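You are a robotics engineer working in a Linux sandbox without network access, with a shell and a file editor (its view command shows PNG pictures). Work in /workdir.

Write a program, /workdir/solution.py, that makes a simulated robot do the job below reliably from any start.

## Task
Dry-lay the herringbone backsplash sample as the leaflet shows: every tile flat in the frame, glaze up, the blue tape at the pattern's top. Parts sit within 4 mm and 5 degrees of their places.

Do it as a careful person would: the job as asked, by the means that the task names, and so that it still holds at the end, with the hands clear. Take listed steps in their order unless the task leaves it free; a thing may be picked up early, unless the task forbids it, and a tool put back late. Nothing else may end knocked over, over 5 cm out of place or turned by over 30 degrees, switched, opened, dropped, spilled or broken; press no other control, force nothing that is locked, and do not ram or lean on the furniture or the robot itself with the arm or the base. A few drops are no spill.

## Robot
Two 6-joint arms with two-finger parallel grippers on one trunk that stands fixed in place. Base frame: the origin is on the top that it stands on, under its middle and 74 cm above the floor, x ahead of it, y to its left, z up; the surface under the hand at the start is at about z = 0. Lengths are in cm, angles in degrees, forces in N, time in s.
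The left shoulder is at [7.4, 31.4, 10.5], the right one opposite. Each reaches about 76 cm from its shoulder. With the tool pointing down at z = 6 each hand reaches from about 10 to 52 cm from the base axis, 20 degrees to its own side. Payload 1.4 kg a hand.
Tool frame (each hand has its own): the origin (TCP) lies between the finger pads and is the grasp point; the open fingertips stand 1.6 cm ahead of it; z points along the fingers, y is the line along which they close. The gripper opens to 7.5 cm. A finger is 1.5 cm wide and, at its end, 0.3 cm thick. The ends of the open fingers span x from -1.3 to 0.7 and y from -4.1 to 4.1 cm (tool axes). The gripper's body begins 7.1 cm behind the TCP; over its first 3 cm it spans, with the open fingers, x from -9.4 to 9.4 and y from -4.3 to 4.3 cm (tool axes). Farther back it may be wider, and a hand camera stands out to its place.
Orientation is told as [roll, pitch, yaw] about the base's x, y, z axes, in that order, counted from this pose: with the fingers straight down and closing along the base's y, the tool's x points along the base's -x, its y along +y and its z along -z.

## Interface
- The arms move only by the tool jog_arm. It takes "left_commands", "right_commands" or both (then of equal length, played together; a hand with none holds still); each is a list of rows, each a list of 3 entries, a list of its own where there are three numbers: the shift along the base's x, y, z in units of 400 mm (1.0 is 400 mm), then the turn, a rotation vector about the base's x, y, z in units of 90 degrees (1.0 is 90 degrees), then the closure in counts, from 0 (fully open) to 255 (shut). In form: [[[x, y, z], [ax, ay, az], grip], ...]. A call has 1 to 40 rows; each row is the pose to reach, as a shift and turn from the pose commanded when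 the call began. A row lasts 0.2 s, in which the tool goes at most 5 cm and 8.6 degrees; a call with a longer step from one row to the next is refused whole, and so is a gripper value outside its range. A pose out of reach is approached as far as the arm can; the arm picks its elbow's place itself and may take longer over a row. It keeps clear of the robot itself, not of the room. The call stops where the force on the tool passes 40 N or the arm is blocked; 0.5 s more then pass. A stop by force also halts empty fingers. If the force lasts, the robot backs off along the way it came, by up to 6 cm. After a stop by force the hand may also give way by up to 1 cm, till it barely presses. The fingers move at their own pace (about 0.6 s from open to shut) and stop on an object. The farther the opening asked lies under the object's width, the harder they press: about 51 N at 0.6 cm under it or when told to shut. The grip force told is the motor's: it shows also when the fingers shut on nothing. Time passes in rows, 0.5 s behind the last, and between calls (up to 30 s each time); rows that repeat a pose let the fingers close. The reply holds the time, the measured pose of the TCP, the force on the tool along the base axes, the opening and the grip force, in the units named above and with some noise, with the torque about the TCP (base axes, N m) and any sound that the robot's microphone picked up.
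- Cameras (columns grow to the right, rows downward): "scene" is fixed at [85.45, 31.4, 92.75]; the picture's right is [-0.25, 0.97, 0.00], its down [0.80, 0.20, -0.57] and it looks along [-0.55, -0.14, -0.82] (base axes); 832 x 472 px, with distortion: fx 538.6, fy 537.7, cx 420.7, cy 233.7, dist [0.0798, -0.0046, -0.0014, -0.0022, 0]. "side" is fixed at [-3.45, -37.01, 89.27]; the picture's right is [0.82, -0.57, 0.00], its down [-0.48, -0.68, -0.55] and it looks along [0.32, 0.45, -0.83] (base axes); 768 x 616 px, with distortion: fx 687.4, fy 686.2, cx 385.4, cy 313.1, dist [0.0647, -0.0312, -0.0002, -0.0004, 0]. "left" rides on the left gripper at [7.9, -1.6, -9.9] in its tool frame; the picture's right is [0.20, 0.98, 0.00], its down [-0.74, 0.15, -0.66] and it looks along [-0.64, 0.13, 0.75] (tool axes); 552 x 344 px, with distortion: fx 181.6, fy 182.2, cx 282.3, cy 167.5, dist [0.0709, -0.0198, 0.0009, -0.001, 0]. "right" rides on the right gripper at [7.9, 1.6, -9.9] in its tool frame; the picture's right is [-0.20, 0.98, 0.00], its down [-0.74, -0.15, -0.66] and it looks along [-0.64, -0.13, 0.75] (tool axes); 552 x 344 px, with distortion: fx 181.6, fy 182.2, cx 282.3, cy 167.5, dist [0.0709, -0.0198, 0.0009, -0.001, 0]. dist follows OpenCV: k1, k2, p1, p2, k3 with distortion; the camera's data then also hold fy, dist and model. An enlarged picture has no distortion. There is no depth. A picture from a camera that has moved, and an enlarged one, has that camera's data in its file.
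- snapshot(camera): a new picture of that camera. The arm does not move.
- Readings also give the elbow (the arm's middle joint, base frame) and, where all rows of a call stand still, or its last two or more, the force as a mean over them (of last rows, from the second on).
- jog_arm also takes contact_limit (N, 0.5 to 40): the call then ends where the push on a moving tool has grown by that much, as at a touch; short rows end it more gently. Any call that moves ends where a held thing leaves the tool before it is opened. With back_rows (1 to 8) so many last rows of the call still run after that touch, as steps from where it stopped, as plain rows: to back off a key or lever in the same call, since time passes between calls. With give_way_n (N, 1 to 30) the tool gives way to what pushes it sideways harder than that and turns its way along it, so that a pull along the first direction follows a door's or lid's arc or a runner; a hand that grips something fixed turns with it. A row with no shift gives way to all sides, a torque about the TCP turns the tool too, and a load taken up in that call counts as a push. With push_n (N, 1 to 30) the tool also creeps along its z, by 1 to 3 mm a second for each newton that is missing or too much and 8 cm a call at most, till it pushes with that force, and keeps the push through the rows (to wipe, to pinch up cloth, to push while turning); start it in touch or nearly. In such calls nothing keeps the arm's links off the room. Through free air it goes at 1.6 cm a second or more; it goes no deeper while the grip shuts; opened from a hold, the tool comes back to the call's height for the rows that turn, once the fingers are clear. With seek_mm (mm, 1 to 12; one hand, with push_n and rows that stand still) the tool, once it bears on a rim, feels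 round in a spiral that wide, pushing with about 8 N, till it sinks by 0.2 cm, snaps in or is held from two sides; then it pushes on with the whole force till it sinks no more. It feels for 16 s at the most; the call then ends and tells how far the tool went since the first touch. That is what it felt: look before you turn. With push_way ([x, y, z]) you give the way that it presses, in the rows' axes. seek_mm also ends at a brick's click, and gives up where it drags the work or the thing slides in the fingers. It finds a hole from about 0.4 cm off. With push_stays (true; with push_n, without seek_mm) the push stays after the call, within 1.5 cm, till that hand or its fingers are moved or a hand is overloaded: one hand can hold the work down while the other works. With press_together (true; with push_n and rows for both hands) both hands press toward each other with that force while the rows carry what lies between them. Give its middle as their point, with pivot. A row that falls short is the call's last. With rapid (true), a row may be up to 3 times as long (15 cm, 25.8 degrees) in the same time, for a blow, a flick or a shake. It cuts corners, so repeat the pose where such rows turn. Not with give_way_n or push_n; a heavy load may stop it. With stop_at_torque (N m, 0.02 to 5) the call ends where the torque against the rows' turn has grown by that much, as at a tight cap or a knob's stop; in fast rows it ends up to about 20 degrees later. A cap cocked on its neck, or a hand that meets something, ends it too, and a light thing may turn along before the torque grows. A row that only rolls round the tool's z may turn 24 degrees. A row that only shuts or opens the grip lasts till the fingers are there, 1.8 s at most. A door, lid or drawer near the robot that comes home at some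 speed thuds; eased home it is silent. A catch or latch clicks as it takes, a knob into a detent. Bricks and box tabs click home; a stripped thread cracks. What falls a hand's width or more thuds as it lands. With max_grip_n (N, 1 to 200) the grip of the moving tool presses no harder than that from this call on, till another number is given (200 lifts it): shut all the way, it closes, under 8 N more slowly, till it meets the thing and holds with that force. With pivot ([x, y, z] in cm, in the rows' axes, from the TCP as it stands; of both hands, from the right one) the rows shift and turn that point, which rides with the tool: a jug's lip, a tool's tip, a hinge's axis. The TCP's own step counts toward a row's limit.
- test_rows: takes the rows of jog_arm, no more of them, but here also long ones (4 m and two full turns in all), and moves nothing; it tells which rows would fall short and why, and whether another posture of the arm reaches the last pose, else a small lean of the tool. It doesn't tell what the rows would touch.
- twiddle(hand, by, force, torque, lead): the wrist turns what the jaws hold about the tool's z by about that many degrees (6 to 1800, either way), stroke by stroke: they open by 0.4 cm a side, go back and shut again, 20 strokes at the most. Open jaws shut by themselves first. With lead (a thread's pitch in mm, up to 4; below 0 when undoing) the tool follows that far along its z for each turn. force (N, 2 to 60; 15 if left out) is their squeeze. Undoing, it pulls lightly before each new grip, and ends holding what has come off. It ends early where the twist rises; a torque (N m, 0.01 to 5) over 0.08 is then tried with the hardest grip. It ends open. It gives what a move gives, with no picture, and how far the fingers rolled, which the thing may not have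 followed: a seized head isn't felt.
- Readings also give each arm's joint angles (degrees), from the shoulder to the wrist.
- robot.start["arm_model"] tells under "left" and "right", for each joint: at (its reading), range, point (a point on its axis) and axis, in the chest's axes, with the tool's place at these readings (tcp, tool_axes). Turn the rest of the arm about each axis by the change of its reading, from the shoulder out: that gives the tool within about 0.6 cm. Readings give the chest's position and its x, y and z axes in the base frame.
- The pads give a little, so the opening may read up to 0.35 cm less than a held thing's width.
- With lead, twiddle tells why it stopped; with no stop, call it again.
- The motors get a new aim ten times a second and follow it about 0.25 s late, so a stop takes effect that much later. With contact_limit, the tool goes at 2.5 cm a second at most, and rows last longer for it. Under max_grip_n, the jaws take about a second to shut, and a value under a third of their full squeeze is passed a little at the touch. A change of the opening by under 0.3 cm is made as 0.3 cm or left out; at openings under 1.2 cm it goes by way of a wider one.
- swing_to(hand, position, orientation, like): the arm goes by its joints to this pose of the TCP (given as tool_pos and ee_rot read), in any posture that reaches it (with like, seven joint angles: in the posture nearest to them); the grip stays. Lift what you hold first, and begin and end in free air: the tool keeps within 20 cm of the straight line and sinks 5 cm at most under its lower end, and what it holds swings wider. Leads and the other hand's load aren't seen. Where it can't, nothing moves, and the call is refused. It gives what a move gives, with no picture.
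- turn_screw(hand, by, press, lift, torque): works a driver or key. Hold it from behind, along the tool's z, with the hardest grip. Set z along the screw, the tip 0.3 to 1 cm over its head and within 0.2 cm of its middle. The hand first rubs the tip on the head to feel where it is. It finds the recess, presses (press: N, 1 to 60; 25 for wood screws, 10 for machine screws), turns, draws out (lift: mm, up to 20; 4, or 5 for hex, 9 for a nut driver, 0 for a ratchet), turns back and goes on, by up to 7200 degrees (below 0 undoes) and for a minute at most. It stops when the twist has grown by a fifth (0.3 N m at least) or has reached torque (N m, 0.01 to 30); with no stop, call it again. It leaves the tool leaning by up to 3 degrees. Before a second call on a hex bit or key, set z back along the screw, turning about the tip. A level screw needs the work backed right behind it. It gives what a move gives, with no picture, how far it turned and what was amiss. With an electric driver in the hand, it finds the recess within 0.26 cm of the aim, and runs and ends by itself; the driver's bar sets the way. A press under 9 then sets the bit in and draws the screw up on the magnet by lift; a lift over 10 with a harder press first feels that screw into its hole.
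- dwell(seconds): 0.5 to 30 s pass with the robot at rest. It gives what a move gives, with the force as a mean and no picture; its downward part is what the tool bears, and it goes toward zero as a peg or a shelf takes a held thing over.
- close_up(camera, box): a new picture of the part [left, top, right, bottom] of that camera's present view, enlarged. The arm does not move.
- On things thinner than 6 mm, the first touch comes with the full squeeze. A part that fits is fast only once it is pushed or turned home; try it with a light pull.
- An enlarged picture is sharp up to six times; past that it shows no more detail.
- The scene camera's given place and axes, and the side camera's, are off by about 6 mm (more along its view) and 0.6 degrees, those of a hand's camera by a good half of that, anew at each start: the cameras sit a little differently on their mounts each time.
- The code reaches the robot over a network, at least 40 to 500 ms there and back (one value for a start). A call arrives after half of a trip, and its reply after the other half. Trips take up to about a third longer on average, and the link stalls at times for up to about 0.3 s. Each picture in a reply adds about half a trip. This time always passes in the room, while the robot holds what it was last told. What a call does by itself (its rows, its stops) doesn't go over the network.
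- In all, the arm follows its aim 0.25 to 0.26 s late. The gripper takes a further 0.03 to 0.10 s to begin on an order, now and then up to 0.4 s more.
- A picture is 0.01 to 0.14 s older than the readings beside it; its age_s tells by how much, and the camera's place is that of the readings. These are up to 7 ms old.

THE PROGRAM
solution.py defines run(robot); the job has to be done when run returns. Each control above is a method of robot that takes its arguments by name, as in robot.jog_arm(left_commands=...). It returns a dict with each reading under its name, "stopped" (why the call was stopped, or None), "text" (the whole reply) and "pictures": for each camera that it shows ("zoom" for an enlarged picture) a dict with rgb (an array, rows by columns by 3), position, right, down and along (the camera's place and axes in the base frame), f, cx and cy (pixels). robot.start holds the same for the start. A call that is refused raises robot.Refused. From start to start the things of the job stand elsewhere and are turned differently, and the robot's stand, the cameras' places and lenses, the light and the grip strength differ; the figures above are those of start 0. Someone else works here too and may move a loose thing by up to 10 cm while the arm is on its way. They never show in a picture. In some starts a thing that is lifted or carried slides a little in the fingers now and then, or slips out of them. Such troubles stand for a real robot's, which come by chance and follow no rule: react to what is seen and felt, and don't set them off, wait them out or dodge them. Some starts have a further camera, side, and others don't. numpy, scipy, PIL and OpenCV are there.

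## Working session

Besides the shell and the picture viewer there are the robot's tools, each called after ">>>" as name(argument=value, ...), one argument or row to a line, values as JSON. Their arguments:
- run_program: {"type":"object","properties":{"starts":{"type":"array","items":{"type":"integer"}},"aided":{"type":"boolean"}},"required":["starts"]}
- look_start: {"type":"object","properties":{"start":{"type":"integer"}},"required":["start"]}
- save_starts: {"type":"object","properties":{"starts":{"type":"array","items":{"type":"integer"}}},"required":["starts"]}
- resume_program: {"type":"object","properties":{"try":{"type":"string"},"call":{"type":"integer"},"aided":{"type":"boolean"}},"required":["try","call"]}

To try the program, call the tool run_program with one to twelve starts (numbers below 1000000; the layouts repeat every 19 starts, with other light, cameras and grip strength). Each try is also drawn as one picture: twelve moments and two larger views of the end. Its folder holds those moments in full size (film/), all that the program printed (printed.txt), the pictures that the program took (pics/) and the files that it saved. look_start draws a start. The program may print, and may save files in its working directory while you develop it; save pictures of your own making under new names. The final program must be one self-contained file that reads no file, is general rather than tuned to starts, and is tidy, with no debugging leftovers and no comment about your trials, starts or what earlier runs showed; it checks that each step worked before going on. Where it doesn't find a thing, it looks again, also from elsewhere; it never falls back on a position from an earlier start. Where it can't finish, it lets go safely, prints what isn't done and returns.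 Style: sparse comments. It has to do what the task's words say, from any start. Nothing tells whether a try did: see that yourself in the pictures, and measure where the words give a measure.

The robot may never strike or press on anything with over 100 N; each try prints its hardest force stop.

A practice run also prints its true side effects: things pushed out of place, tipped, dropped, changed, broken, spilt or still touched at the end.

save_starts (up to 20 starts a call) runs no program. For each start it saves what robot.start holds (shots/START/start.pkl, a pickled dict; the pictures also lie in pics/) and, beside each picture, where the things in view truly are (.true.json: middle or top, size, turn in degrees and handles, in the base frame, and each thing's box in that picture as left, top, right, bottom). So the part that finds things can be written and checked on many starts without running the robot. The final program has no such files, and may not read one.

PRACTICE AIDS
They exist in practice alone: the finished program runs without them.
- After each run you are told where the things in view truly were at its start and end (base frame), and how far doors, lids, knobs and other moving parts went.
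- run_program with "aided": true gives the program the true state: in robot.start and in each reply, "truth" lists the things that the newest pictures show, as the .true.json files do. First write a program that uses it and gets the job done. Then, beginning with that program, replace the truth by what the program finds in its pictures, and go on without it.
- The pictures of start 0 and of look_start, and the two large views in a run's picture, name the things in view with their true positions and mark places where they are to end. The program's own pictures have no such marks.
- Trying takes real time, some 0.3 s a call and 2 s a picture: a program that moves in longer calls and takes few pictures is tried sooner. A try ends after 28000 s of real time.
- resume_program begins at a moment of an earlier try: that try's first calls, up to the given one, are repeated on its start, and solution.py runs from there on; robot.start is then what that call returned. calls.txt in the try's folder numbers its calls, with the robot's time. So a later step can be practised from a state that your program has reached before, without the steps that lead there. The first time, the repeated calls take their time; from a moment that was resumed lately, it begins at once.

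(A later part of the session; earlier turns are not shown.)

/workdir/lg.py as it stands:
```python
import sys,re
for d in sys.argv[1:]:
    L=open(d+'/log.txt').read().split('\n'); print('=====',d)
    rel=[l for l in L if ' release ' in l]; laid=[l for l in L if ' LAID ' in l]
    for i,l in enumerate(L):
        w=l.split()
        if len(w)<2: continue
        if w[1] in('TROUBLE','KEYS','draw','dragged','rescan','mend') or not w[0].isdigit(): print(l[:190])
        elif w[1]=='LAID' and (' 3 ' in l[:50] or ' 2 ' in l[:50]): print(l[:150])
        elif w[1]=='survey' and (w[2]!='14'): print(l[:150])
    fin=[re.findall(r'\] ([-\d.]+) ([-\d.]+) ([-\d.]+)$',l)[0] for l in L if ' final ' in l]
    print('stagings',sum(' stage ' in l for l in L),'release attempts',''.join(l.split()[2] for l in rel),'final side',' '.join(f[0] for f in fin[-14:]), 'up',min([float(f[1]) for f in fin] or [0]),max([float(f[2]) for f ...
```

```bash
cd /workdir && python lg.py runs/018*
```

```text
===== runs/018_start0
553 draw [47.61 53.61  1.39] [ 0.29 -0.04  0.96] [45.64 52.84  1.96] [45.34 52.88  1.9 ] [-5.31 -1.42]
564 dragged [4.1 1.7 2.4] [0.39 0.18 0.19]
598 LAID teal bottom right corner 3 1.0 [ 0.17 -0.06] 0.19 [0.07 0.06 0.06]
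cpu 34
stagings 30 release attempts 2211210010200 final side 0.17 0.1 0.11 0.09 0.12 0.04 0.07 0.09 0.14 0.11 0.04 0.14 0.12 0.18 up -0.15 0.17
===== runs/018_start13
149 LAID white top triangle 3 0.99 [-0.  -0.2] 0.25 [ 0.8   0.92 -0.1 ]
153 mend [-0.9   0.06  0.  ] [0.02 0.21]
156 dragged [ 0.8  0.1 11.5] [-0.09 -0.08  0.54]
167 LAID white top triangle 3 0.99 [ 0.   -0.19] 0.24 [ 0.76  0.91 -0.1 ]
171 mend [-0.87  0.01  0.  ] [0.02 0.2 ]
173 dragged [-3.6 -0.2  8.9] [-0.07 -0.1   0.5 ]
184 LAID white top triangle 3 0.98 [ 0.   -0.19] 0.23 [ 0.75  0.89 -0.09]
188 mend [-0.78 -0.05  0.  ] [0.02 0.2 ]
192 dragged [-2.5 -0.9  9.6] [-0.1  -0.09  0.54]
203 LAID white top triangle 3 0.99 [ 0.01 -0.18] 0.22 [ 0.73  0.9  -0.1 ]
207 mend [-0.81 -0.05  0.  ] [0.01 0.19]
210 dragged [ 4.4  0.3 12.4] [-0.02 -0.1   0.55]
221 TROUBLE it doesn't lie in its place
222 draw [ 45.21 -31.     3.53] [0. 0. 1.] [ 45.21 -31.     3.53] [ 45.21 -31.     3.53] [-2.75  4.76]
233 dragged [ 3.5 -3.   8.8] [ 0.07 -0.18  0.1 ]
322 TROUBLE stopped in row 14 (right hand): the held thing left the tool; the commanded pose is now the measured one
339 rescan 1 8 [('white', 59, array([ 36.55, -11.1 ,   3.52]))]
339 draw [ 36.55 -11.1    3.52] [0.   0.43 0.9 ] [ 36.55 -11.1    3.52] [ 36.55 -11.1    3.52] [0.65 2.41]
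351 dragged [-2.2 -2.7 -0.4] [0.14 0.04 0.04]
357 TROUBLE it is no longer there
377 rescan 1 6 [('white', 59, array([ 36.57, -11.07,   3.36]))]
377 draw [ 36.57 -11.07   3.36] [0.01 0.43 0.9 ] [ 36.57 -11.07   3.36] [ 36.57 -11.07   3.36] [0.65 2.41]
386 dragged [-2.4 -2.3 -1.1] [ 0.09 -0.06  0.  ]
392 TROUBLE it is no longer there
412 rescan 1 6 [('white', 59, array([ 36.52, -11.  ,   3.35]))]
412 draw [ 36.52 -11.     3.35] [0.01 0.42 0.91] [ 36.52 -11.     3.35] [ 36.52 -11.     3.35] [1.25 2.17]
423 dragged [-2.6 -2.  -0.4] [ 0.1   0.02 -0.03]
429 TROUBLE it is no longer there
449 rescan 1 4 [('white', 59, array([ 36.54, -11.02,   3.38]))]
449 draw [ 36.54 -11.02   3.38] [0.01 0.42 0.91] [ 36.54 -11.02   3.38] [ 36.54 -11.02   3.38] [1.25 2.17]
461 dragged [-2.7 -2.2 -2.2] [0.07 0.02 0.04]
468 TROUBLE it is no longer there
489 rescan 1 10 [('white', 59, array([ 36.53, -10.97,   3.34]))]
489 draw [ 36.53 -10.97   3.34] [0.01 0.42 0.91] [ 36.53 -10.97   3.34] [ 36.53 -10.97   3.34] [1.25 2.17]
499 dragged [-3.2 -1.6 -1.1] [-0.01 -0.05  0.  ]
506 TROUBLE it is no longer there
527 rescan 1 9 [('white', 59, array([ 36.53, -11.  ,   3.31]))]
527 draw [ 36.53 -11.     3.31] [0.01 0.42 0.91] [ 36.53 -11.     3.31] [ 36.53 -11.     3.31] [1.25 2.17]
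537 dragged [-2.3 -1.5 -0.7] [ 0.13  0.03 -0.03]
541 TROUBLE it is no longer there
559 rescan 1 7 [('white', 59, array([ 36.55, -10.94,   3.34]))]
559 draw [ 36.55 -10.94   3.34] [0.01 0.42 0.91] [ 36.55 -10.94   3.34] [ 36.55 -10.94   3.34] [1.25 2.17]
568 dragged [-2.  -3.1 -0.4] [0.   0.01 0.01]
572 TROUBLE it is no longer there
590 rescan 1 8 [('white', 59, array([ 36.54, -10.95,   3.32]))]
590 draw [ 36.54 -10.95   3.32] [0.01 0.42 0.91] [ 36.54 -10.95   3.32] [ 36.54 -10.95   3.32] [1.25 2.17]
599 dragged [-3.2 -2.6 -2.2] [ 0.06 -0.02  0.01]
605 TROUBLE it is no longer there
746 draw [ 15.85 -42.61   1.8 ] [-0.14  0.    0.99] [ 19.63 -43.7    2.34] [ 19.8  -43.71   1.9 ] [ 5.31 -1.42]
756 dragged [-4.5  0.9  7.3] [-0.89  0.42  0.09]
795 TROUBLE stopped in row 3 (right hand): the held thing left the tool; the commanded pose is now the measured one
812 rescan 2 3 [('white', 59, array([ 36.65, -10.57,   1.91]))]
832 rescan 1 7 [('white', 71, array([29.82, -1.11,  1.9 ]))]
850 draw [52.51  7.33  1.75] [ 0.48 -0.11  0.87] [51.26  7.67  2.48] [50.59  7.82  1.9 ] [-5.31  1.42]
863 dragged [ 4.4 -1.6  0.9] [ 0.02  0.03 -0.15]
864 draw [46.35  9.43  3.05] [ 0.5  -0.08  0.86] [46.35  9.43  3.05] [46.35  9.43  3.05] [ 2.75 -4.76]
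868 TROUBLE it is no longer there
885 rescan 1 3 [('teal', 11, array([52.78,  7.61,  1.66]))]
885 draw [52.78  7.61  1.66] [ 0.45 -0.07  0.89] [51.46  7.76  2.34] [50.89  7.84  1.9 ] [-5.31  1.42]
895 dragged [ 2.7 -1.3 -0.4] [-0.05 -0.04 -0.04]
896 draw [46.31  9.33  3.03] [ 0.5  -0.08  0.86] [46.31  9.33  3.03] [46.31  9.33  3.03] [ 2.75 -4.76]
900 TROUBLE it is no longer there
917 rescan 1 3 [('teal', 11, array([52.84,  7.6 ,  1.57]))]
917 draw [52.84  7.6   1.57] [ 0.44 -0.07  0.89] [51.51  7.73  2.24] [50.97  7.82  1.9 ] [-5.31  1.42]
929 dragged [ 2.3 -1.  -1.1] [-0.04 -0.02 -0.12]
930 draw [46.36  9.32  2.96] [ 0.5  -0.09  0.86] [46.36  9.32  2.96] [46.36  9.32  2.96] [ 2.75 -4.76]
934 TROUBLE it is no longer there
951 rescan 1 4 [('teal', 11, array([52.77,  7.61,  1.67]))]
951 draw [52.77  7.61  1.67] [ 0.44 -0.07  0.89] [51.44  7.73  2.33] [50.87  7.82  1.9 ] [-5.31  1.42]
963 dragged [ 7.6 -3.9  0.8] [-0.    0.03  0.06]
964 draw [46.31  9.28  2.97] [ 0.5  -0.09  0.86] [46.31  9.28  2.97] [46.31  9.28  2.97] [ 2.75 -4.76]
968 TROUBLE it is no longer there
985 rescan 1 5 [('teal', 11, array([52.78,  7.64,  1.68]))]
985 draw [52.78  7.64  1.68] [ 0.45 -0.07  0.89] [51.45  7.77  2.36] [50.87  7.86  1.9 ] [-5.31  1.42]
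997 dragged [ 2.8 -0.9  1.1] [-0.06  0.11 -0.04]
998 draw [46.27  9.36  3.08] [ 0.5  -0.09  0.86] [46.27  9.36  3.08] [46.27  9.36  3.08] [ 3.46 -2.  ]
1002 TROUBLE it is no longer there
1019 rescan 1 3 [('teal', 11, array([52.83,  7.61,  1.59]))]
1019 draw [52.83  7.61  1.59] [ 0.44 -0.07  0.9 ] [51.5   7.75  2.25] [50.95  7.83  1.9 ] [-5.31  1.42]
1031 dragged [ 4.2 -1.4  0.9] [ 0.07  0.03 -0.03]
1032 draw [46.34  9.33  3.04] [ 0.5  -0.09  0.86] [46.34  9.33  3.04] [46.34  9.33  3.04] [ 2.75 -4.76]
1036 TROUBLE it is no longer there
1053 rescan 1 3 [('teal', 11, array([52.78,  7.63,  1.63]))]
1053 draw [52.78  7.63  1.63] [ 0.44 -0.07  0.9 ] [51.45  7.77  2.29] [50.9   7.86  1.9 ] [-5.31  1.42]
1063 dragged [ 4.1 -0.8  1.4] [0.1  0.01 0.02]
1064 draw [46.36  9.32  2.97] [ 0.5  -0.09  0.86] [46.36  9.32  2.97] [46.36  9.32  2.97] [ 2.75 -4.76]
1068 TROUBLE it is no longer there
1085 rescan 1 5 [('teal', 11, array([52.77,  7.62,  1.66]))]
1085 draw [52.77  7.62  1.66] [ 0.44 -0.07  0.89] [51.45  7.76  2.33] [50.88  7.84  1.9 ] [-5.31  1.42]
1097 dragged [ 3.8 -1.5  0.9] [-0.06  0.06 -0.09]
1098 draw [46.41  9.3   2.94] [ 0.49 -0.08  0.87] [46.41  9.3   2.94] [46.41  9.3   2.94] [ 2.75 -4.76]
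1102 TROUBLE it is no longer there
1119 rescan 1 4 [('teal', 11, array([52.78,  7.56,  1.61]))]
1119 draw [52.78  7.56  1.61] [ 0.44 -0.07  0.89] [51.45  7.7   2.28] [50.89  7.79  1.9 ] [-5.31  1.42]
1128 dragged [ 6.4 -2.1  1.5] [-0.01  0.01  0.02]
1129 draw [46.31  9.32  3.05] [ 0.5  -0.09  0.86] [46.31  9.32  3.05] [46.31  9.32  3.05] [ 2.75 -4.76]
1133 TROUBLE it is no longer there
1141 TROUBLE the fingers met something
1143 draw [41.19 14.42  1.01] [0. 0. 1.] [41.19 14.42  1.01] [41.19 14.42  1.01] [0.  5.5]
1154 dragged [  0.1 -14.   35.2] [ 0.11 -1.37  0.08]
1155 draw [41.21 19.94  1.01] [ 0. -0.  1.] [41.21 19.94  1.01] [41.21 19.94  1.01] [-3.89  3.89]
1158 TROUBLE it is no longer there
1175 rescan 2 2 [('teal', 11, array([40.86, 20.69,  1.05])), ('teal', 13, array([52.83,  7.76,  1.69]))]
1175 draw [52.83  7.76  1.69] [ 0.48 -0.08  0.87] [51.45  7.96  2.47] [50.79  8.07  1.9 ] [-5.31  1.42]
1187 dragged [ 3.2 -1.3 -0.3] [ 0.    0.06 -0.09]
1188 draw [46.83  9.17  2.4 ] [ 0.5  -0.08  0.86] [46.83  9.17  2.4 ] [46.83  9.17  2.4 ] [ 2.75 -4.76]
1192 TROUBLE it is no longer there
1209 rescan 1 6 [('teal', 13, array([52.89,  7.59,  1.53]))]
1209 draw [52.89  7.59  1.53] [ 0.48 -0.08  0.88] [51.51  7.77  2.31] [50.9   7.87  1.9 ] [-5.31  1.42]
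1218 dragged [ 3.8 -1.7  0.3] [-0.06  0.03 -0.12]
1219 draw [46.84  9.23  2.42] [ 0.5  -0.09  0.86] [46.84  9.23  2.42] [46.84  9.23  2.42] [ 2.75 -4.76]
1223 TROUBLE it is no longer there
1240 rescan 1 4 [('teal', 13, array([52.9 ,  7.61,  1.51]))]
1240 draw [52.9   7.61  1.51] [ 0.48 -0.08  0.88] [51.53  7.9   2.28] [50.92  8.    1.9 ] [-5.31  1.42]
1250 dragged [-3.4  1.8 -0.2] [ 0.04  0.05 -0.01]
1251 draw [46.85  9.2   2.39] [ 0.5  -0.09  0.86] [46.85  9.2   2.39] [46.85  9.2   2.39] [ 2.75 -4.76]
1255 TROUBLE it is no longer there
1272 rescan 1 2 [('teal', 13, array([52.85,  7.61,  1.59]))]
1272 draw [52.85  7.61  1.59] [ 0.48 -0.08  0.87] [51.46  7.79  2.36] [50.83  7.9   1.9 ] [-5.31  1.42]
1284 dragged [ 4.1 -2.1  1.2] [-0.04  0.1   0.05]
1285 draw [46.87  9.16  2.33] [ 0.5  -0.08  0.86] [46.87  9.16  2.33] [46.87  9.16  2.33] [ 2.75 -4.76]
1289 TROUBLE it is no longer there
1306 rescan 1 2 [('teal', 13, array([52.86,  7.65,  1.6 ]))]
1306 draw [52.86  7.65  1.6 ] [ 0.48 -0.08  0.88] [51.47  7.82  2.37] [50.84  7.93  1.9 ] [-5.31  1.42]
1317 dragged [ 4.3 -1.8  1.2] [-0.    0.06 -0.12]
1318 draw [46.78  9.24  2.42] [ 0.5  -0.09  0.86] [46.78  9.24  2.42] [46.78  9.24  2.42] [ 2.75 -4.76]
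1322 TROUBLE it is no longer there
1339 rescan 1 2 [('teal', 13, array([52.9 ,  7.6 ,  1.51]))]
1339 draw [52.9   7.6   1.51] [ 0.48 -0.08  0.88] [51.52  7.78  2.28] [50.91  7.88  1.9 ] [-5.31  1.42]
1344 TROUBLE it is no longer there
1361 rescan 1 1 [('teal', 13, array([52.86,  7.62,  1.55]))]
1361 draw [52.86  7.62  1.55] [ 0.48 -0.08  0.88] [51.5   7.91  2.32] [50.88  8.02  1.9 ] [-5.31  1.42]
1371 dragged [ 3.3 -1.3  0.3] [ 0.12  0.1  -0.12]
1372 draw [46.84  9.22  2.39] [ 0.5  -0.08  0.86] [46.84  9.22  2.39] [46.84  9.22  2.39] [ 2.75 -4.76]
1376 TROUBLE it is no longer there
1393 rescan 1 3 [('teal', 13, array([52.87,  7.62,  1.57]))]
1393 draw [52.87  7.62  1.57] [ 0.48 -0.08  0.88] [51.5   7.92  2.34] [50.88  8.03  1.9 ] [-5.31  1.42]
1404 dragged [ 3.3 -1.8 -0.3] [ 0.02  0.02 -0.03]
1405 draw [46.89  9.22  2.37] [ 0.5  -0.09  0.86] [46.89  9.22  2.37] [46.89  9.22  2.37] [ 2.75 -4.76]
1409 TROUBLE it is no longer there
1432 draw [ 36.65 -10.57   1.91] [-0. -0.  1.] [ 36.65 -10.57   1.91] [ 36.65 -10.57   1.91] [-4.76  2.75]
1445 dragged [5.4 2.8 4.4] [ 0.68 -0.25  0.17]
1489 draw [40.86 20.69  1.05] [-0.  0.  1.] [40.86 20.69  1.05] [40.86 20.69  1.05] [-3.46  2.  ]
1497 dragged [ 4.3 -2.4  8.3] [ 1.33 -0.58  0.22]
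1558 rescan 1 3 [('teal', 13, array([52.91,  7.62,  1.49]))]
1558 draw [52.91  7.62  1.49] [ 0.47 -0.09  0.88] [51.54  7.9   2.26] [50.95  8.01  1.9 ] [-5.31  1.42]
1570 dragged [ 3.3 -1.   0.6] [ 0.01  0.06 -0.05]
1571 draw [46.85  9.16  2.36] [ 0.49 -0.08  0.87] [46.85  9.16  2.36] [46.85  9.16  2.36] [ 2.75 -4.76]
1575 TROUBLE it is no longer there
1592 rescan 1 3 [('teal', 13, array([52.89,  7.59,  1.52]))]
1592 draw [52.89  7.59  1.52] [ 0.47 -0.08  0.88] [51.5   7.77  2.28] [50.9   7.87  1.9 ] [-5.31  1.42]
1604 dragged [ 3.3 -1.6  0.4] [-0.05 -0.01  0.02]
1605 draw [46.87  9.24  2.4 ] [ 0.5  -0.08  0.86] [46.87  9.24  2.4 ] [46.87  9.24  2.4 ] [ 2.75 -4.76]
1609 TROUBLE it is no longer there
1626 rescan 1 5 [('teal', 13, array([52.95,  7.58,  1.47]))]
1626 draw [52.95  7.58  1.47] [ 0.47 -0.08  0.88] [51.55  7.76  2.22] [50.97  7.86  1.9 ] [-5.31  1.42]
1637 dragged [ 3.4 -1.8 -0.1] [-0.01  0.06  0.04]
1638 draw [46.81  9.21  2.38] [ 0.5  -0.09  0.86] [46.81  9.21  2.38] [46.81  9.21  2.38] [ 2.75 -4.76]
1642 TROUBLE it is no longer there
1659 rescan 1 2 [('teal', 13, array([52.89,  7.62,  1.55]))]
1659 draw [52.89  7.62  1.55] [ 0.47 -0.08  0.88] [51.51  7.9   2.32] [50.91  8.01  1.9 ] [-5.31  1.42]
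1668 dragged [ 3.2 -1.6  0.4] [ 0.07  0.04 -0.02]
1669 draw [46.82  9.24  2.41] [ 0.5  -0.08  0.86] [46.82  9.24  2.41] [46.82  9.24  2.41] [ 2.75 -4.76]
1673 TROUBLE it is no longer there
1690 rescan 1 5 [('teal', 13, array([52.9 ,  7.6 ,  1.52]))]
1690 draw [52.9   7.6   1.52] [ 0.47 -0.08  0.88] [51.51  7.77  2.29] [50.91  7.87  1.9 ] [-5.31  1.42]
1702 dragged [ 3.7 -0.9  0.3] [ 0.04 -0.07  0.01]
1703 draw [46.85  9.22  2.42] [ 0.5  -0.08  0.86] [46.85  9.22  2.42] [46.85  9.22  2.42] [ 2.75 -4.76]
1707 TROUBLE it is no longer there
1724 rescan 1 5 [('teal', 13, array([52.91,  7.64,  1.52]))]
1724 draw [52.91  7.64  1.52] [ 0.47 -0.08  0.88] [51.54  7.93  2.28] [50.94  8.03  1.9 ] [-5.31  1.42]
1729 TROUBLE it is no longer there
1746 rescan 1 1 [('teal', 13, array([52.87,  7.64,  1.58]))]
1746 draw [52.87  7.64  1.58] [ 0.47 -0.08  0.88] [51.5   7.93  2.35] [50.88  8.04  1.9 ] [-5.31  1.42]
1757 dragged [ 4.6 -0.9  0.2] [ 0.2   0.03 -0.09]
1758 draw [46.86  9.24  2.43] [ 0.5  -0.08  0.86] [46.86  9.24  2.43] [46.86  9.24  2.43] [ 2.75 -4.76]
1762 TROUBLE it is no longer there
1779 rescan 1 7 [('teal', 13, array([52.86,  7.63,  1.61]))]
1779 draw [52.86  7.63  1.61] [ 0.48 -0.08  0.88] [51.47  7.8   2.38] [50.84  7.91  1.9 ] [-5.31  1.42]
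1790 dragged [ 4.9 -2.4  0.5] [-0.05 -0.07 -0.13]
1791 draw [46.89  9.2   2.32] [ 0.49 -0.08  0.87] [46.89  9.2   2.32] [46.89  9.2   2.32] [ 2.75 -4.76]
1795 TROUBLE it is no longer there
1812 rescan 1 3 [('teal', 13, array([52.88,  7.57,  1.54]))]
1812 draw [52.88  7.57  1.54] [ 0.47 -0.07  0.88] [51.49  7.76  2.29] [50.89  7.85  1.9 ] [-5.31  1.42]
1822 dragged [ 3.8 -2.   0.2] [-0.   -0.03 -0.01]
1823 draw [46.88  9.2   2.33] [ 0.49 -0.08  0.87] [46.88  9.2   2.33] [46.88  9.2   2.33] [ 2.75 -4.76]
1827 TROUBLE it is no longer there
1844 rescan 1 3 [('teal', 13, array([52.9 ,  7.62,  1.53]))]
1844 draw [52.9   7.62  1.53] [ 0.47 -0.08  0.88] [51.52  7.9   2.29] [50.92  8.01  1.9 ] [-5.31  1.42]
1856 dragged [ 3.7 -1.5  0.3] [ 0.1  -0.01 -0.05]
1878 draw [46.89  9.22  2.33] [ 0.49 -0.08  0.87] [46.89  9.22  2.33] [46.89  9.22  2.33] [ 2.75 -4.76]
1884 TROUBLE it is no longer there
1901 rescan 1 5 [('teal', 13, array([52.92,  7.6 ,  1.49]))]
1901 draw [52.92  7.6   1.49] [ 0.47 -0.08  0.88] [51.53  7.78  2.26] [50.94  7.88  1.9 ] [-5.31  1.42]
1910 dragged [ 4.  -1.4  0.7] [-0.04 -0.02  0.07]
1911 draw [46.77  9.24  2.39] [ 0.5  -0.09  0.86] [46.77  9.24  2.39] [46.77  9.24  2.39] [ 2.75 -4.76]
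1915 TROUBLE it is no longer there
1932 rescan 1 6 [('teal', 13, array([52.87,  7.6 ,  1.55]))]
1932 draw [52.87  7.6   1.55] [ 0.47 -0.08  0.88] [51.49  7.9   2.32] [50.89  8.    1.9 ] [-5.31  1.42]
1943 dragged [ 3.2 -2.5 -0.2] [ 0.03  0.08 -0.04]
1944 draw [46.9   9.19  2.27] [ 0.49 -0.09  0.87] [46.9   9.19  2.27] [46.9   9.19  2.27] [ 2.75 -4.76]
1948 TROUBLE it is no longer there
1965 rescan 1 5 [('teal', 13, array([52.93,  7.65,  1.53]))]
1965 draw [52.93  7.65  1.53] [ 0.46 -0.08  0.88] [51.53  7.82  2.28] [50.94  7.92  1.9 ] [-5.31  1.42]
1977 dragged [ 3.7 -1.6  0.5] [-0.06 -0.03 -0.18]
1978 draw [46.78  9.23  2.38] [ 0.49 -0.08  0.87] [46.78  9.23  2.38] [46.78  9.23  2.38] [ 2.75 -4.76]
1982 TROUBLE it is no longer there
1999 rescan 1 5 [('teal', 13, array([52.9 ,  7.61,  1.51]))]
1999 draw [52.9   7.61  1.51] [ 0.46 -0.08  0.88] [51.49  7.78  2.26] [50.92  7.88  1.9 ] [-5.31  1.42]
2011 dragged [ 4.6 -3.2  0.9] [-0.05  0.09 -0.02]
2012 draw [46.84  9.23  2.43] [ 0.49 -0.08  0.87] [46.84  9.23  2.43] [46.84  9.23  2.43] [ 2.75 -4.76]
< truncated lines 219-3679 >
...far', '5, the hardest at 87 N')]
5058 KEYS [('stops so far', '5, the hardest at 87 N')]
5059 KEYS [('stops so far', '5, the hardest at 87 N')]
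5061 KEYS [('stops so far', '5, the hardest at 87 N')]
5062 KEYS [('stops so far', '5, the hardest at 87 N')]
5064 KEYS [('stops so far', '5, the hardest at 87 N')]
5065 KEYS [('stops so far', '5, the hardest at 87 N')]
5066 LAID white lower whole 3 1.0 [0.01 0.25] 0.27 [-0.01  1.05  1.42  0.35]
5067 KEYS [('stops so far', '5, the hardest at 87 N')]
5068 KEYS [('stops so far', '5, the hardest at 87 N')]
5069 KEYS [('stops so far', '5, the hardest at 87 N')]
5070 mend [ 0.89 -0.43  0.  ] [-0.01 -0.25]
5071 KEYS [('stops so far', '5, the hardest at 87 N')]
5072 KEYS [('stops so far', '5, the hardest at 87 N')]
5073 KEYS [('stops so far', '5, the hardest at 87 N')]
5074 KEYS [('stops so far', '5, the hardest at 87 N')]
5075 KEYS [('stops so far', '5, the hardest at 87 N')]
5075 dragged [ 1.   0.4 25.6] [-0.23  0.28  0.62]
5076 KEYS [('stops so far', '5, the hardest at 87 N')]
5077 KEYS [('stops so far', '5, the hardest at 87 N')]
5078 KEYS [('stops so far', '5, the hardest at 87 N')]
5079 KEYS [('stops so far', '5, the hardest at 87 N')]
5081 KEYS [('stops so far', '5, the hardest at 87 N')]
5082 KEYS [('stops so far', '5, the hardest at 87 N')]
5084 KEYS [('stops so far', '5, the hardest at 87 N')]
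5085 KEYS [('stops so far', '5, the hardest at 87 N')]
5086 TROUBLE it doesn't lie in its place
5087 KEYS [('stops so far', '5, the hardest at 87 N')]
5087 draw [23.75 12.97  3.53] [0. 0. 1.] [23.75 12.97  3.53] [23.75 12.97  3.53] [ 1.77 -1.77]
5088 KEYS [('stops so far', '5, the hardest at 87 N')]
5089 KEYS [('stops so far', '5, the hardest at 87 N')]
5090 KEYS [('stops so far', '5, the hardest at 87 N')]
5092 KEYS [('stops so far', '5, the hardest at 87 N')]
5094 KEYS [('stops so far', '5, the hardest at 87 N')]
5095 KEYS [('stops so far', '5, the hardest at 87 N')]
5096 KEYS [('stops so far', '5, the hardest at 87 N')]
5097 KEYS [('stops so far', '5, the hardest at 87 N')]
5098 KEYS [('stops so far', '5, the hardest at 87 N')]
5098 dragged [-2.8  2.7  3.3] [-0.85  0.77  0.21]
5099 KEYS [('stops so far', '5, the hardest at 87 N')]
5100 KEYS [('stops so far', '5, the hardest at 87 N')]
5101 KEYS [('stops so far', '5, the hardest at 87 N')]
5102 KEYS [('stops so far', '5, the hardest at 87 N')]
5104 TROUBLE it is no longer there
5105 KEYS [('stops so far', '5, the hardest at 87 N')]
5106 KEYS [('stops so far', '5, the hardest at 87 N')]
5107 KEYS [('stops so far', '5, the hardest at 87 N')]
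5108 KEYS [('stops so far', '5, the hardest at 87 N')]
5109 KEYS [('stops so far', '5, the hardest at 87 N')]
5110 KEYS [('stops so far', '5, the hardest at 87 N')]
5112 KEYS [('stops so far', '5, the hardest at 87 N')]
5114 KEYS [('stops so far', '5, the hardest at 87 N')]
5115 KEYS [('stops so far', '5, the hardest at 87 N')]
5116 KEYS [('stops so far', '5, the hardest at 87 N')]
5117 KEYS [('stops so far', '5, the hardest at 87 N')]
5118 KEYS [('stops so far', '5, the hardest at 87 N')]
5119 KEYS [('stops so far', '5, the hardest at 87 N')]
5121 KEYS [('stops so far', '5, the hardest at 87 N')]
5122 KEYS [('stops so far', '5, the hardest at 87 N')]
5124 KEYS [('stops so far', '5, the hardest at 87 N')]
5125 KEYS [('stops so far', '5, the hardest at 87 N')]
5126 KEYS [('stops so far', '5, the hardest at 87 N')]
5127 KEYS [('stops so far', '5, the hardest at 87 N')]
5129 KEYS [('stops so far', '5, the hardest at 87 N')]
5130 KEYS [('stops so far', '5, the hardest at 87 N')]
5131 KEYS [('stops so far', '5, the hardest at 87 N')]
5132 KEYS [('stops so far', '5, the hardest at 87 N')]
5134 KEYS [('stops so far', '5, the hardest at 87 N')]
5135 KEYS [('stops so far', '5, the hardest at 87 N')]
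5136 KEYS [('stops so far', '5, the hardest at 87 N')]
5137 KEYS [('stops so far', '5, the hardest at 87 N')]
5139 KEYS [('stops so far', '5, the hardest at 87 N')]
5140 KEYS [('stops so far', '5, the hardest at 87 N')]
5141 KEYS [('stops so far', '5, the hardest at 87 N')]
5142 KEYS [('stops so far', '5, the hardest at 87 N')]
5144 KEYS [('stops so far', '5, the hardest at 87 N')]
5145 KEYS [('stops so far', '5, the hardest at 87 N')]
5146 KEYS [('stops so far', '5, the hardest at 87 N')]
5148 KEYS [('stops so far', '5, the hardest at 87 N')]
5150 KEYS [('stops so far', '5, the hardest at 87 N')]
5151 KEYS [('stops so far', '5, the hardest at 87 N')]
5153 KEYS [('stops so far', '5, the hardest at 87 N')]
5154 KEYS [('stops so far', '5, the hardest at 87 N')]
5155 KEYS [('stops so far', '5, the hardest at 87 N')]
5157 KEYS [('stops so far', '5, the hardest at 87 N')]
5158 KEYS [('stops so far', '5, the hardest at 87 N')]
5160 KEYS [('stops so far', '5, the hardest at 87 N')]
5161 KEYS [('stops so far', '5, the hardest at 87 N')]
5162 LAID white lower whole 3 0.27 [0.11 0.08] 0.35 [ 0.15  1.28  0.69 -0.44]
5162 TROUBLE it doesn't lie in its place
5163 KEYS [('stops so far', '5, the hardest at 87 N')]
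5164 KEYS [('stops so far', '5, the hardest at 87 N')]
5165 KEYS [('stops so far', '5, the hardest at 87 N')]
5166 KEYS [('stops so far', '5, the hardest at 87 N')]
5168 KEYS [('stops so far', '5, the hardest at 87 N')]
5170 KEYS [('stops so far', '5, the hardest at 87 N')]
5171 KEYS [('stops so far', '5, the hardest at 87 N')]
5173 KEYS [('stops so far', '5, the hardest at 87 N')]
5175 KEYS [('stops so far', '5, the hardest at 87 N')]
5176 KEYS [('stops so far', '5, the hardest at 87 N')]
5178 KEYS [('stops so far', '5, the hardest at 87 N')]
5179 KEYS [('stops so far', '5, the hardest at 87 N')]
5180 rescan 4 6 []
5181 KEYS [('stops so far', '5, the hardest at 87 N')]
5182 KEYS [('stops so far', '5, the hardest at 87 N')]
5183 KEYS [('stops so far', '5, the hardest at 87 N')]
5185 KEYS [('stops so far', '5, the hardest at 87 N')]
5187 KEYS [('stops so far', '5, the hardest at 87 N')]
5189 KEYS [('stops so far', '5, the hardest at 87 N')]
5191 KEYS [('stops so far', '5, the hardest at 87 N')]
5193 KEYS [('stops so far', '5, the hardest at 87 N')]
5195 KEYS [('stops so far', '5, the hardest at 87 N')]
5197 KEYS [('stops so far', '5, the hardest at 87 N')]
5199 KEYS [('stops so far', '5, the hardest at 87 N')]
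5200 rescan 4 6 []
5201 KEYS [('stops so far', '5, the hardest at 87 N')]
5202 KEYS [('stops so far', '5, the hardest at 87 N')]
5203 KEYS [('stops so far', '5, the hardest at 87 N')]
5205 KEYS [('stops so far', '5, the hardest at 87 N')]
5207 KEYS [('stops so far', '5, the hardest at 87 N')]
5209 KEYS [('stops so far', '5, the hardest at 87 N')]
5211 KEYS [('stops so far', '5, the hardest at 87 N')]
5213 KEYS [('stops so far', '5, the hardest at 87 N')]
5215 KEYS [('stops so far', '5, the hardest at 87 N')]
5217 KEYS [('stops so far', '5, the hardest at 87 N')]
5219 KEYS [('stops so far', '5, the hardest at 87 N')]
5220 rescan 4 4 []
5221 KEYS [('stops so far', '5, the hardest at 87 N')]
5222 KEYS [('stops so far', '5, the hardest at 87 N')]
5223 KEYS [('stops so far', '5, the hardest at 87 N')]
5225 KEYS [('stops so far', '5, the hardest at 87 N')]
5227 KEYS [('stops so far', '5, the hardest at 87 N')]
5229 KEYS [('stops so far', '5, the hardest at 87 N')]
5231 KEYS [('stops so far', '5, the hardest at 87 N')]
5232 KEYS [('stops so far', '5, the hardest at 87 N')]
5234 KEYS [('stops so far', '5, the hardest at 87 N')]
5235 rescan 4 2 []
5236 KEYS [('stops so far', '5, the hardest at 87 N')]
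5237 KEYS [('stops so far', '5, the hardest at 87 N')]
5238 KEYS [('stops so far', '5, the hardest at 87 N')]
5239 KEYS [('stops so far', '5, the hardest at 87 N')]
5241 KEYS [('stops so far', '5, the hardest at 87 N')]
5242 KEYS [('stops so far', '5, the hardest at 87 N')]
5244 KEYS [('stops so far', '5, the hardest at 87 N')]
5245 KEYS [('stops so far', '5, the hardest at 87 N')]
5247 KEYS [('stops so far', '5, the hardest at 87 N')]
5248 KEYS [('stops so far', '5, the hardest at 87 N')]
5249 KEYS [('stops so far', '5, the hardest at 87 N')]
5251 KEYS [('stops so far', '5, the hardest at 87 N')]
5252 KEYS [('stops so far', '5, the hardest at 87 N')]
5254 KEYS [('stops so far', '5, the hardest at 87 N')]
5255 KEYS [('stops so far', '5, the hardest at 87 N')]
5257 KEYS [('stops so far', '5, the hardest at 87 N')]
5258 KEYS [('stops so far', '5, the hardest at 87 N')]
5259 KEYS [('stops so far', '5, the hardest at 87 N')]
5261 KEYS [('stops so far', '5, the hardest at 87 N')]
5262 KEYS [('stops so far', '5, the hardest at 87 N')]
5264 KEYS [('stops so far', '5, the hardest at 87 N')]
5265 KEYS [('stops so far', '5, the hardest at 87 N')]
5266 LAID white bottom 3 0.61 [-0.13 -0.12] 0.19 [-0.03 -0.04 -0.07 -0.04]
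5267 KEYS [('stops so far', '5, the hardest at 87 N')]
5268 KEYS [('stops so far', '5, the hardest at 87 N')]
5269 KEYS [('stops so far', '5, the hardest at 87 N')]
5270 mend [-0.4  -0.12  0.  ] [0.13 0.12]
5271 KEYS [('stops so far', '5, the hardest at 87 N')]
5272 KEYS [('stops so far', '5, the hardest at 87 N')]
5273 KEYS [('stops so far', '5, the hardest at 87 N')]
5274 KEYS [('stops so far', '5, the hardest at 87 N')]
5275 KEYS [('stops so far', '5, the hardest at 87 N')]
5275 dragged [ 0.3 -1.9  6.4] [-0.21 -0.04  0.2 ]
5276 KEYS [('stops so far', '5, the hardest at 87 N')]
5277 KEYS [('stops so far', '5, the hardest at 87 N')]
5278 KEYS [('stops so far', '5, the hardest at 87 N')]
5279 KEYS [('stops so far', '5, the hardest at 87 N')]
5281 KEYS [('stops so far', '5, the hardest at 87 N')]
5282 KEYS [('stops so far', '5, the hardest at 87 N')]
5284 KEYS [('stops so far', '5, the hardest at 87 N')]
5285 KEYS [('stops so far', '5, the hardest at 87 N')]
5286 LAID white bottom 3 0.62 [-0.13 -0.12] 0.19 [-0.04 -0.06 -0.05 -0.02]
5287 KEYS [('stops so far', '5, the hardest at 87 N')]
5288 KEYS [('stops so far', '5, the hardest at 87 N')]
5289 KEYS [('stops so far', '5, the hardest at 87 N')]
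5290 mend [-0.42 -0.12  0.  ] [0.13 0.12]
5291 KEYS [('stops so far', '5, the hardest at 87 N')]
5292 KEYS [('stops so far', '5, the hardest at 87 N')]
5293 KEYS [('stops so far', '5, the hardest at 87 N')]
5294 KEYS [('stops so far', '5, the hardest at 87 N')]
5294 dragged [-1.3 -1.7  6.4] [-0.26 -0.01  0.14]
5295 KEYS [('stops so far', '5, the hardest at 87 N')]
5296 KEYS [('stops so far', '5, the hardest at 87 N')]
5297 KEYS [('stops so far', '5, the hardest at 87 N')]
5298 KEYS [('stops so far', '5, the hardest at 87 N')]
5300 KEYS [('stops so far', '5, the hardest at 87 N')]
5301 KEYS [('stops so far', '5, the hardest at 87 N')]
5303 KEYS [('stops so far', '5, the hardest at 87 N')]
5304 KEYS [('stops so far', '5, the hardest at 87 N')]
5305 LAID white bottom 3 0.62 [-0.13 -0.12] 0.19 [-0.04 -0.06 -0.07 -0.04]
5306 KEYS [('stops so far', '5, the hardest at 87 N')]
5307 KEYS [('stops so far', '5, the hardest at 87 N')]
5308 KEYS [('stops so far', '5, the hardest at 87 N')]
5309 mend [-0.38 -0.11  0.  ] [0.13 0.12]
5310 KEYS [('stops so far', '5, the hardest at 87 N')]
5311 KEYS [('stops so far', '5, the hardest at 87 N')]
5311 dragged [-2.2 -1.1 10.5] [-0.31 -0.02  0.16]
5312 KEYS [('stops so far', '5, the hardest at 87 N')]
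5313 KEYS [('stops so far', '5, the hardest at 87 N')]
5314 KEYS [('stops so far', '5, the hardest at 87 N')]
5315 KEYS [('stops so far', '5, the hardest at 87 N')]
5317 KEYS [('stops so far', '5, the hardest at 87 N')]
5318 KEYS [('stops so far', '5, the hardest at 87 N')]
5320 KEYS [('stops so far', '5, the hardest at 87 N')]
5321 KEYS [('stops so far', '5, the hardest at 87 N')]
5322 LAID white bottom 3 0.62 [-0.13 -0.12] 0.19 [-0.05 -0.06 -0.05 -0.03]
5323 KEYS [('stops so far', '5, the hardest at 87 N')]
5324 KEYS [('stops so far', '5, the hardest at 87 N')]
5325 KEYS [('stops so far', '5, the hardest at 87 N')]
5326 mend [-0.45 -0.13  0.  ] [0.13 0.12]
5327 KEYS [('stops so far', '5, the hardest at 87 N')]
5328 KEYS [('stops so far', '5, the hardest at 87 N')]
5328 dragged [-2.   0.   6.2] [-0.2  -0.03  0.17]
5329 KEYS [('stops so far', '5, the hardest at 87 N')]
5330 KEYS [('stops so far', '5, the hardest at 87 N')]
5331 KEYS [('stops so far', '5, the hardest at 87 N')]
5332 KEYS [('stops so far', '5, the hardest at 87 N')]
5334 KEYS [('stops so far', '5, the hardest at 87 N')]
5335 KEYS [('stops so far', '5, the hardest at 87 N')]
5337 KEYS [('stops so far', '5, the hardest at 87 N')]
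5338 KEYS [('stops so far', '5, the hardest at 87 N')]
5339 LAID white bottom 3 0.63 [-0.13 -0.12] 0.19 [-0.05 -0.05 -0.06 -0.05]
5340 KEYS [('stops so far', '5, the hardest at 87 N')]
5341 KEYS [('stops so far', '5, the hardest at 87 N')]
5342 KEYS [('stops so far', '5, the hardest at 87 N')]
5343 mend [-0.42 -0.12  0.  ] [0.13 0.12]
5344 KEYS [('stops so far', '5, the hardest at 87 N')]
5345 KEYS [('stops so far', '5, the hardest at 87 N')]
5346 KEYS [('stops so far', '5, the hardest at 87 N')]
5346 dragged [-3.2  0.7  6.7] [-0.26 -0.04  0.17]
5347 KEYS [('stops so far', '5, the hardest at 87 N')]
5348 KEYS [('stops so far', '5, the hardest at 87 N')]
5349 KEYS [('stops so far', '5, the hardest at 87 N')]
5350 KEYS [('stops so far', '5, the hardest at 87 N')]
5352 KEYS [('stops so far', '5, the hardest at 87 N')]
5353 KEYS [('stops so far', '5, the hardest at 87 N')]
5355 KEYS [('stops so far', '5, the hardest at 87 N')]
5356 KEYS [('stops so far', '5, the hardest at 87 N')]
5358 KEYS [('stops so far', '5, the hardest at 87 N')]
5359 KEYS [('stops so far', '5, the hardest at 87 N')]
5360 KEYS [('stops so far', '5, the hardest at 87 N')]
5361 KEYS [('stops so far', '5, the hardest at 87 N')]
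5363 KEYS [('stops so far', '5, the hardest at 87 N')]
5364 KEYS [('stops so far', '5, the hardest at 87 N')]
5366 KEYS [('stops so far', '5, the hardest at 87 N')]
5367 KEYS [('stops so far', '5, the hardest at 87 N')]
5368 LAID teal bottom right corner 3 0.98 [-0.11 -0.16] 0.2 [ 0.04  0.07 -0.01]
5369 KEYS [('stops so far', '5, the hardest at 87 N')]
5370 KEYS [('stops so far', '5, the hardest at 87 N')]
5371 KEYS [('stops so far', '5, the hardest at 87 N')]
5372 mend [-0.16 -0.18  0.  ] [0.11 0.16]
5373 KEYS [('stops so far', '5, the hardest at 87 N')]
5374 KEYS [('stops so far', '5, the hardest at 87 N')]
5375 KEYS [('stops so far', '5, the hardest at 87 N')]
5375 dragged [ 0.4 -1.7  5.8] [-0.12 -0.17  0.18]
5376 KEYS [('stops so far', '5, the hardest at 87 N')]
5377 KEYS [('stops so far', '5, the hardest at 87 N')]
5378 KEYS [('stops so far', '5, the hardest at 87 N')]
5379 KEYS [('stops so far', '5, the hardest at 87 N')]
5381 KEYS [('stops so far', '5, the hardest at 87 N')]
5382 KEYS [('stops so far', '5, the hardest at 87 N')]
5384 KEYS [('stops so far', '5, the hardest at 87 N')]
5385 KEYS [('stops so far', '5, the hardest at 87 N')]
5386 LAID teal bottom right corner 3 0.96 [-0.11 -0.16] 0.2 [0.03 0.08 0.01]
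5387 KEYS [('stops so far', '5, the hardest at 87 N')]
cpu 158
stagings 29 release attempts 111126111404354 final side 0.3 0.37 0.2 0.14 0.25 0.21 0.21 0.07 0.33 0.22 0.2 0.19 0.25 0.33 up -0.18 0.16
```

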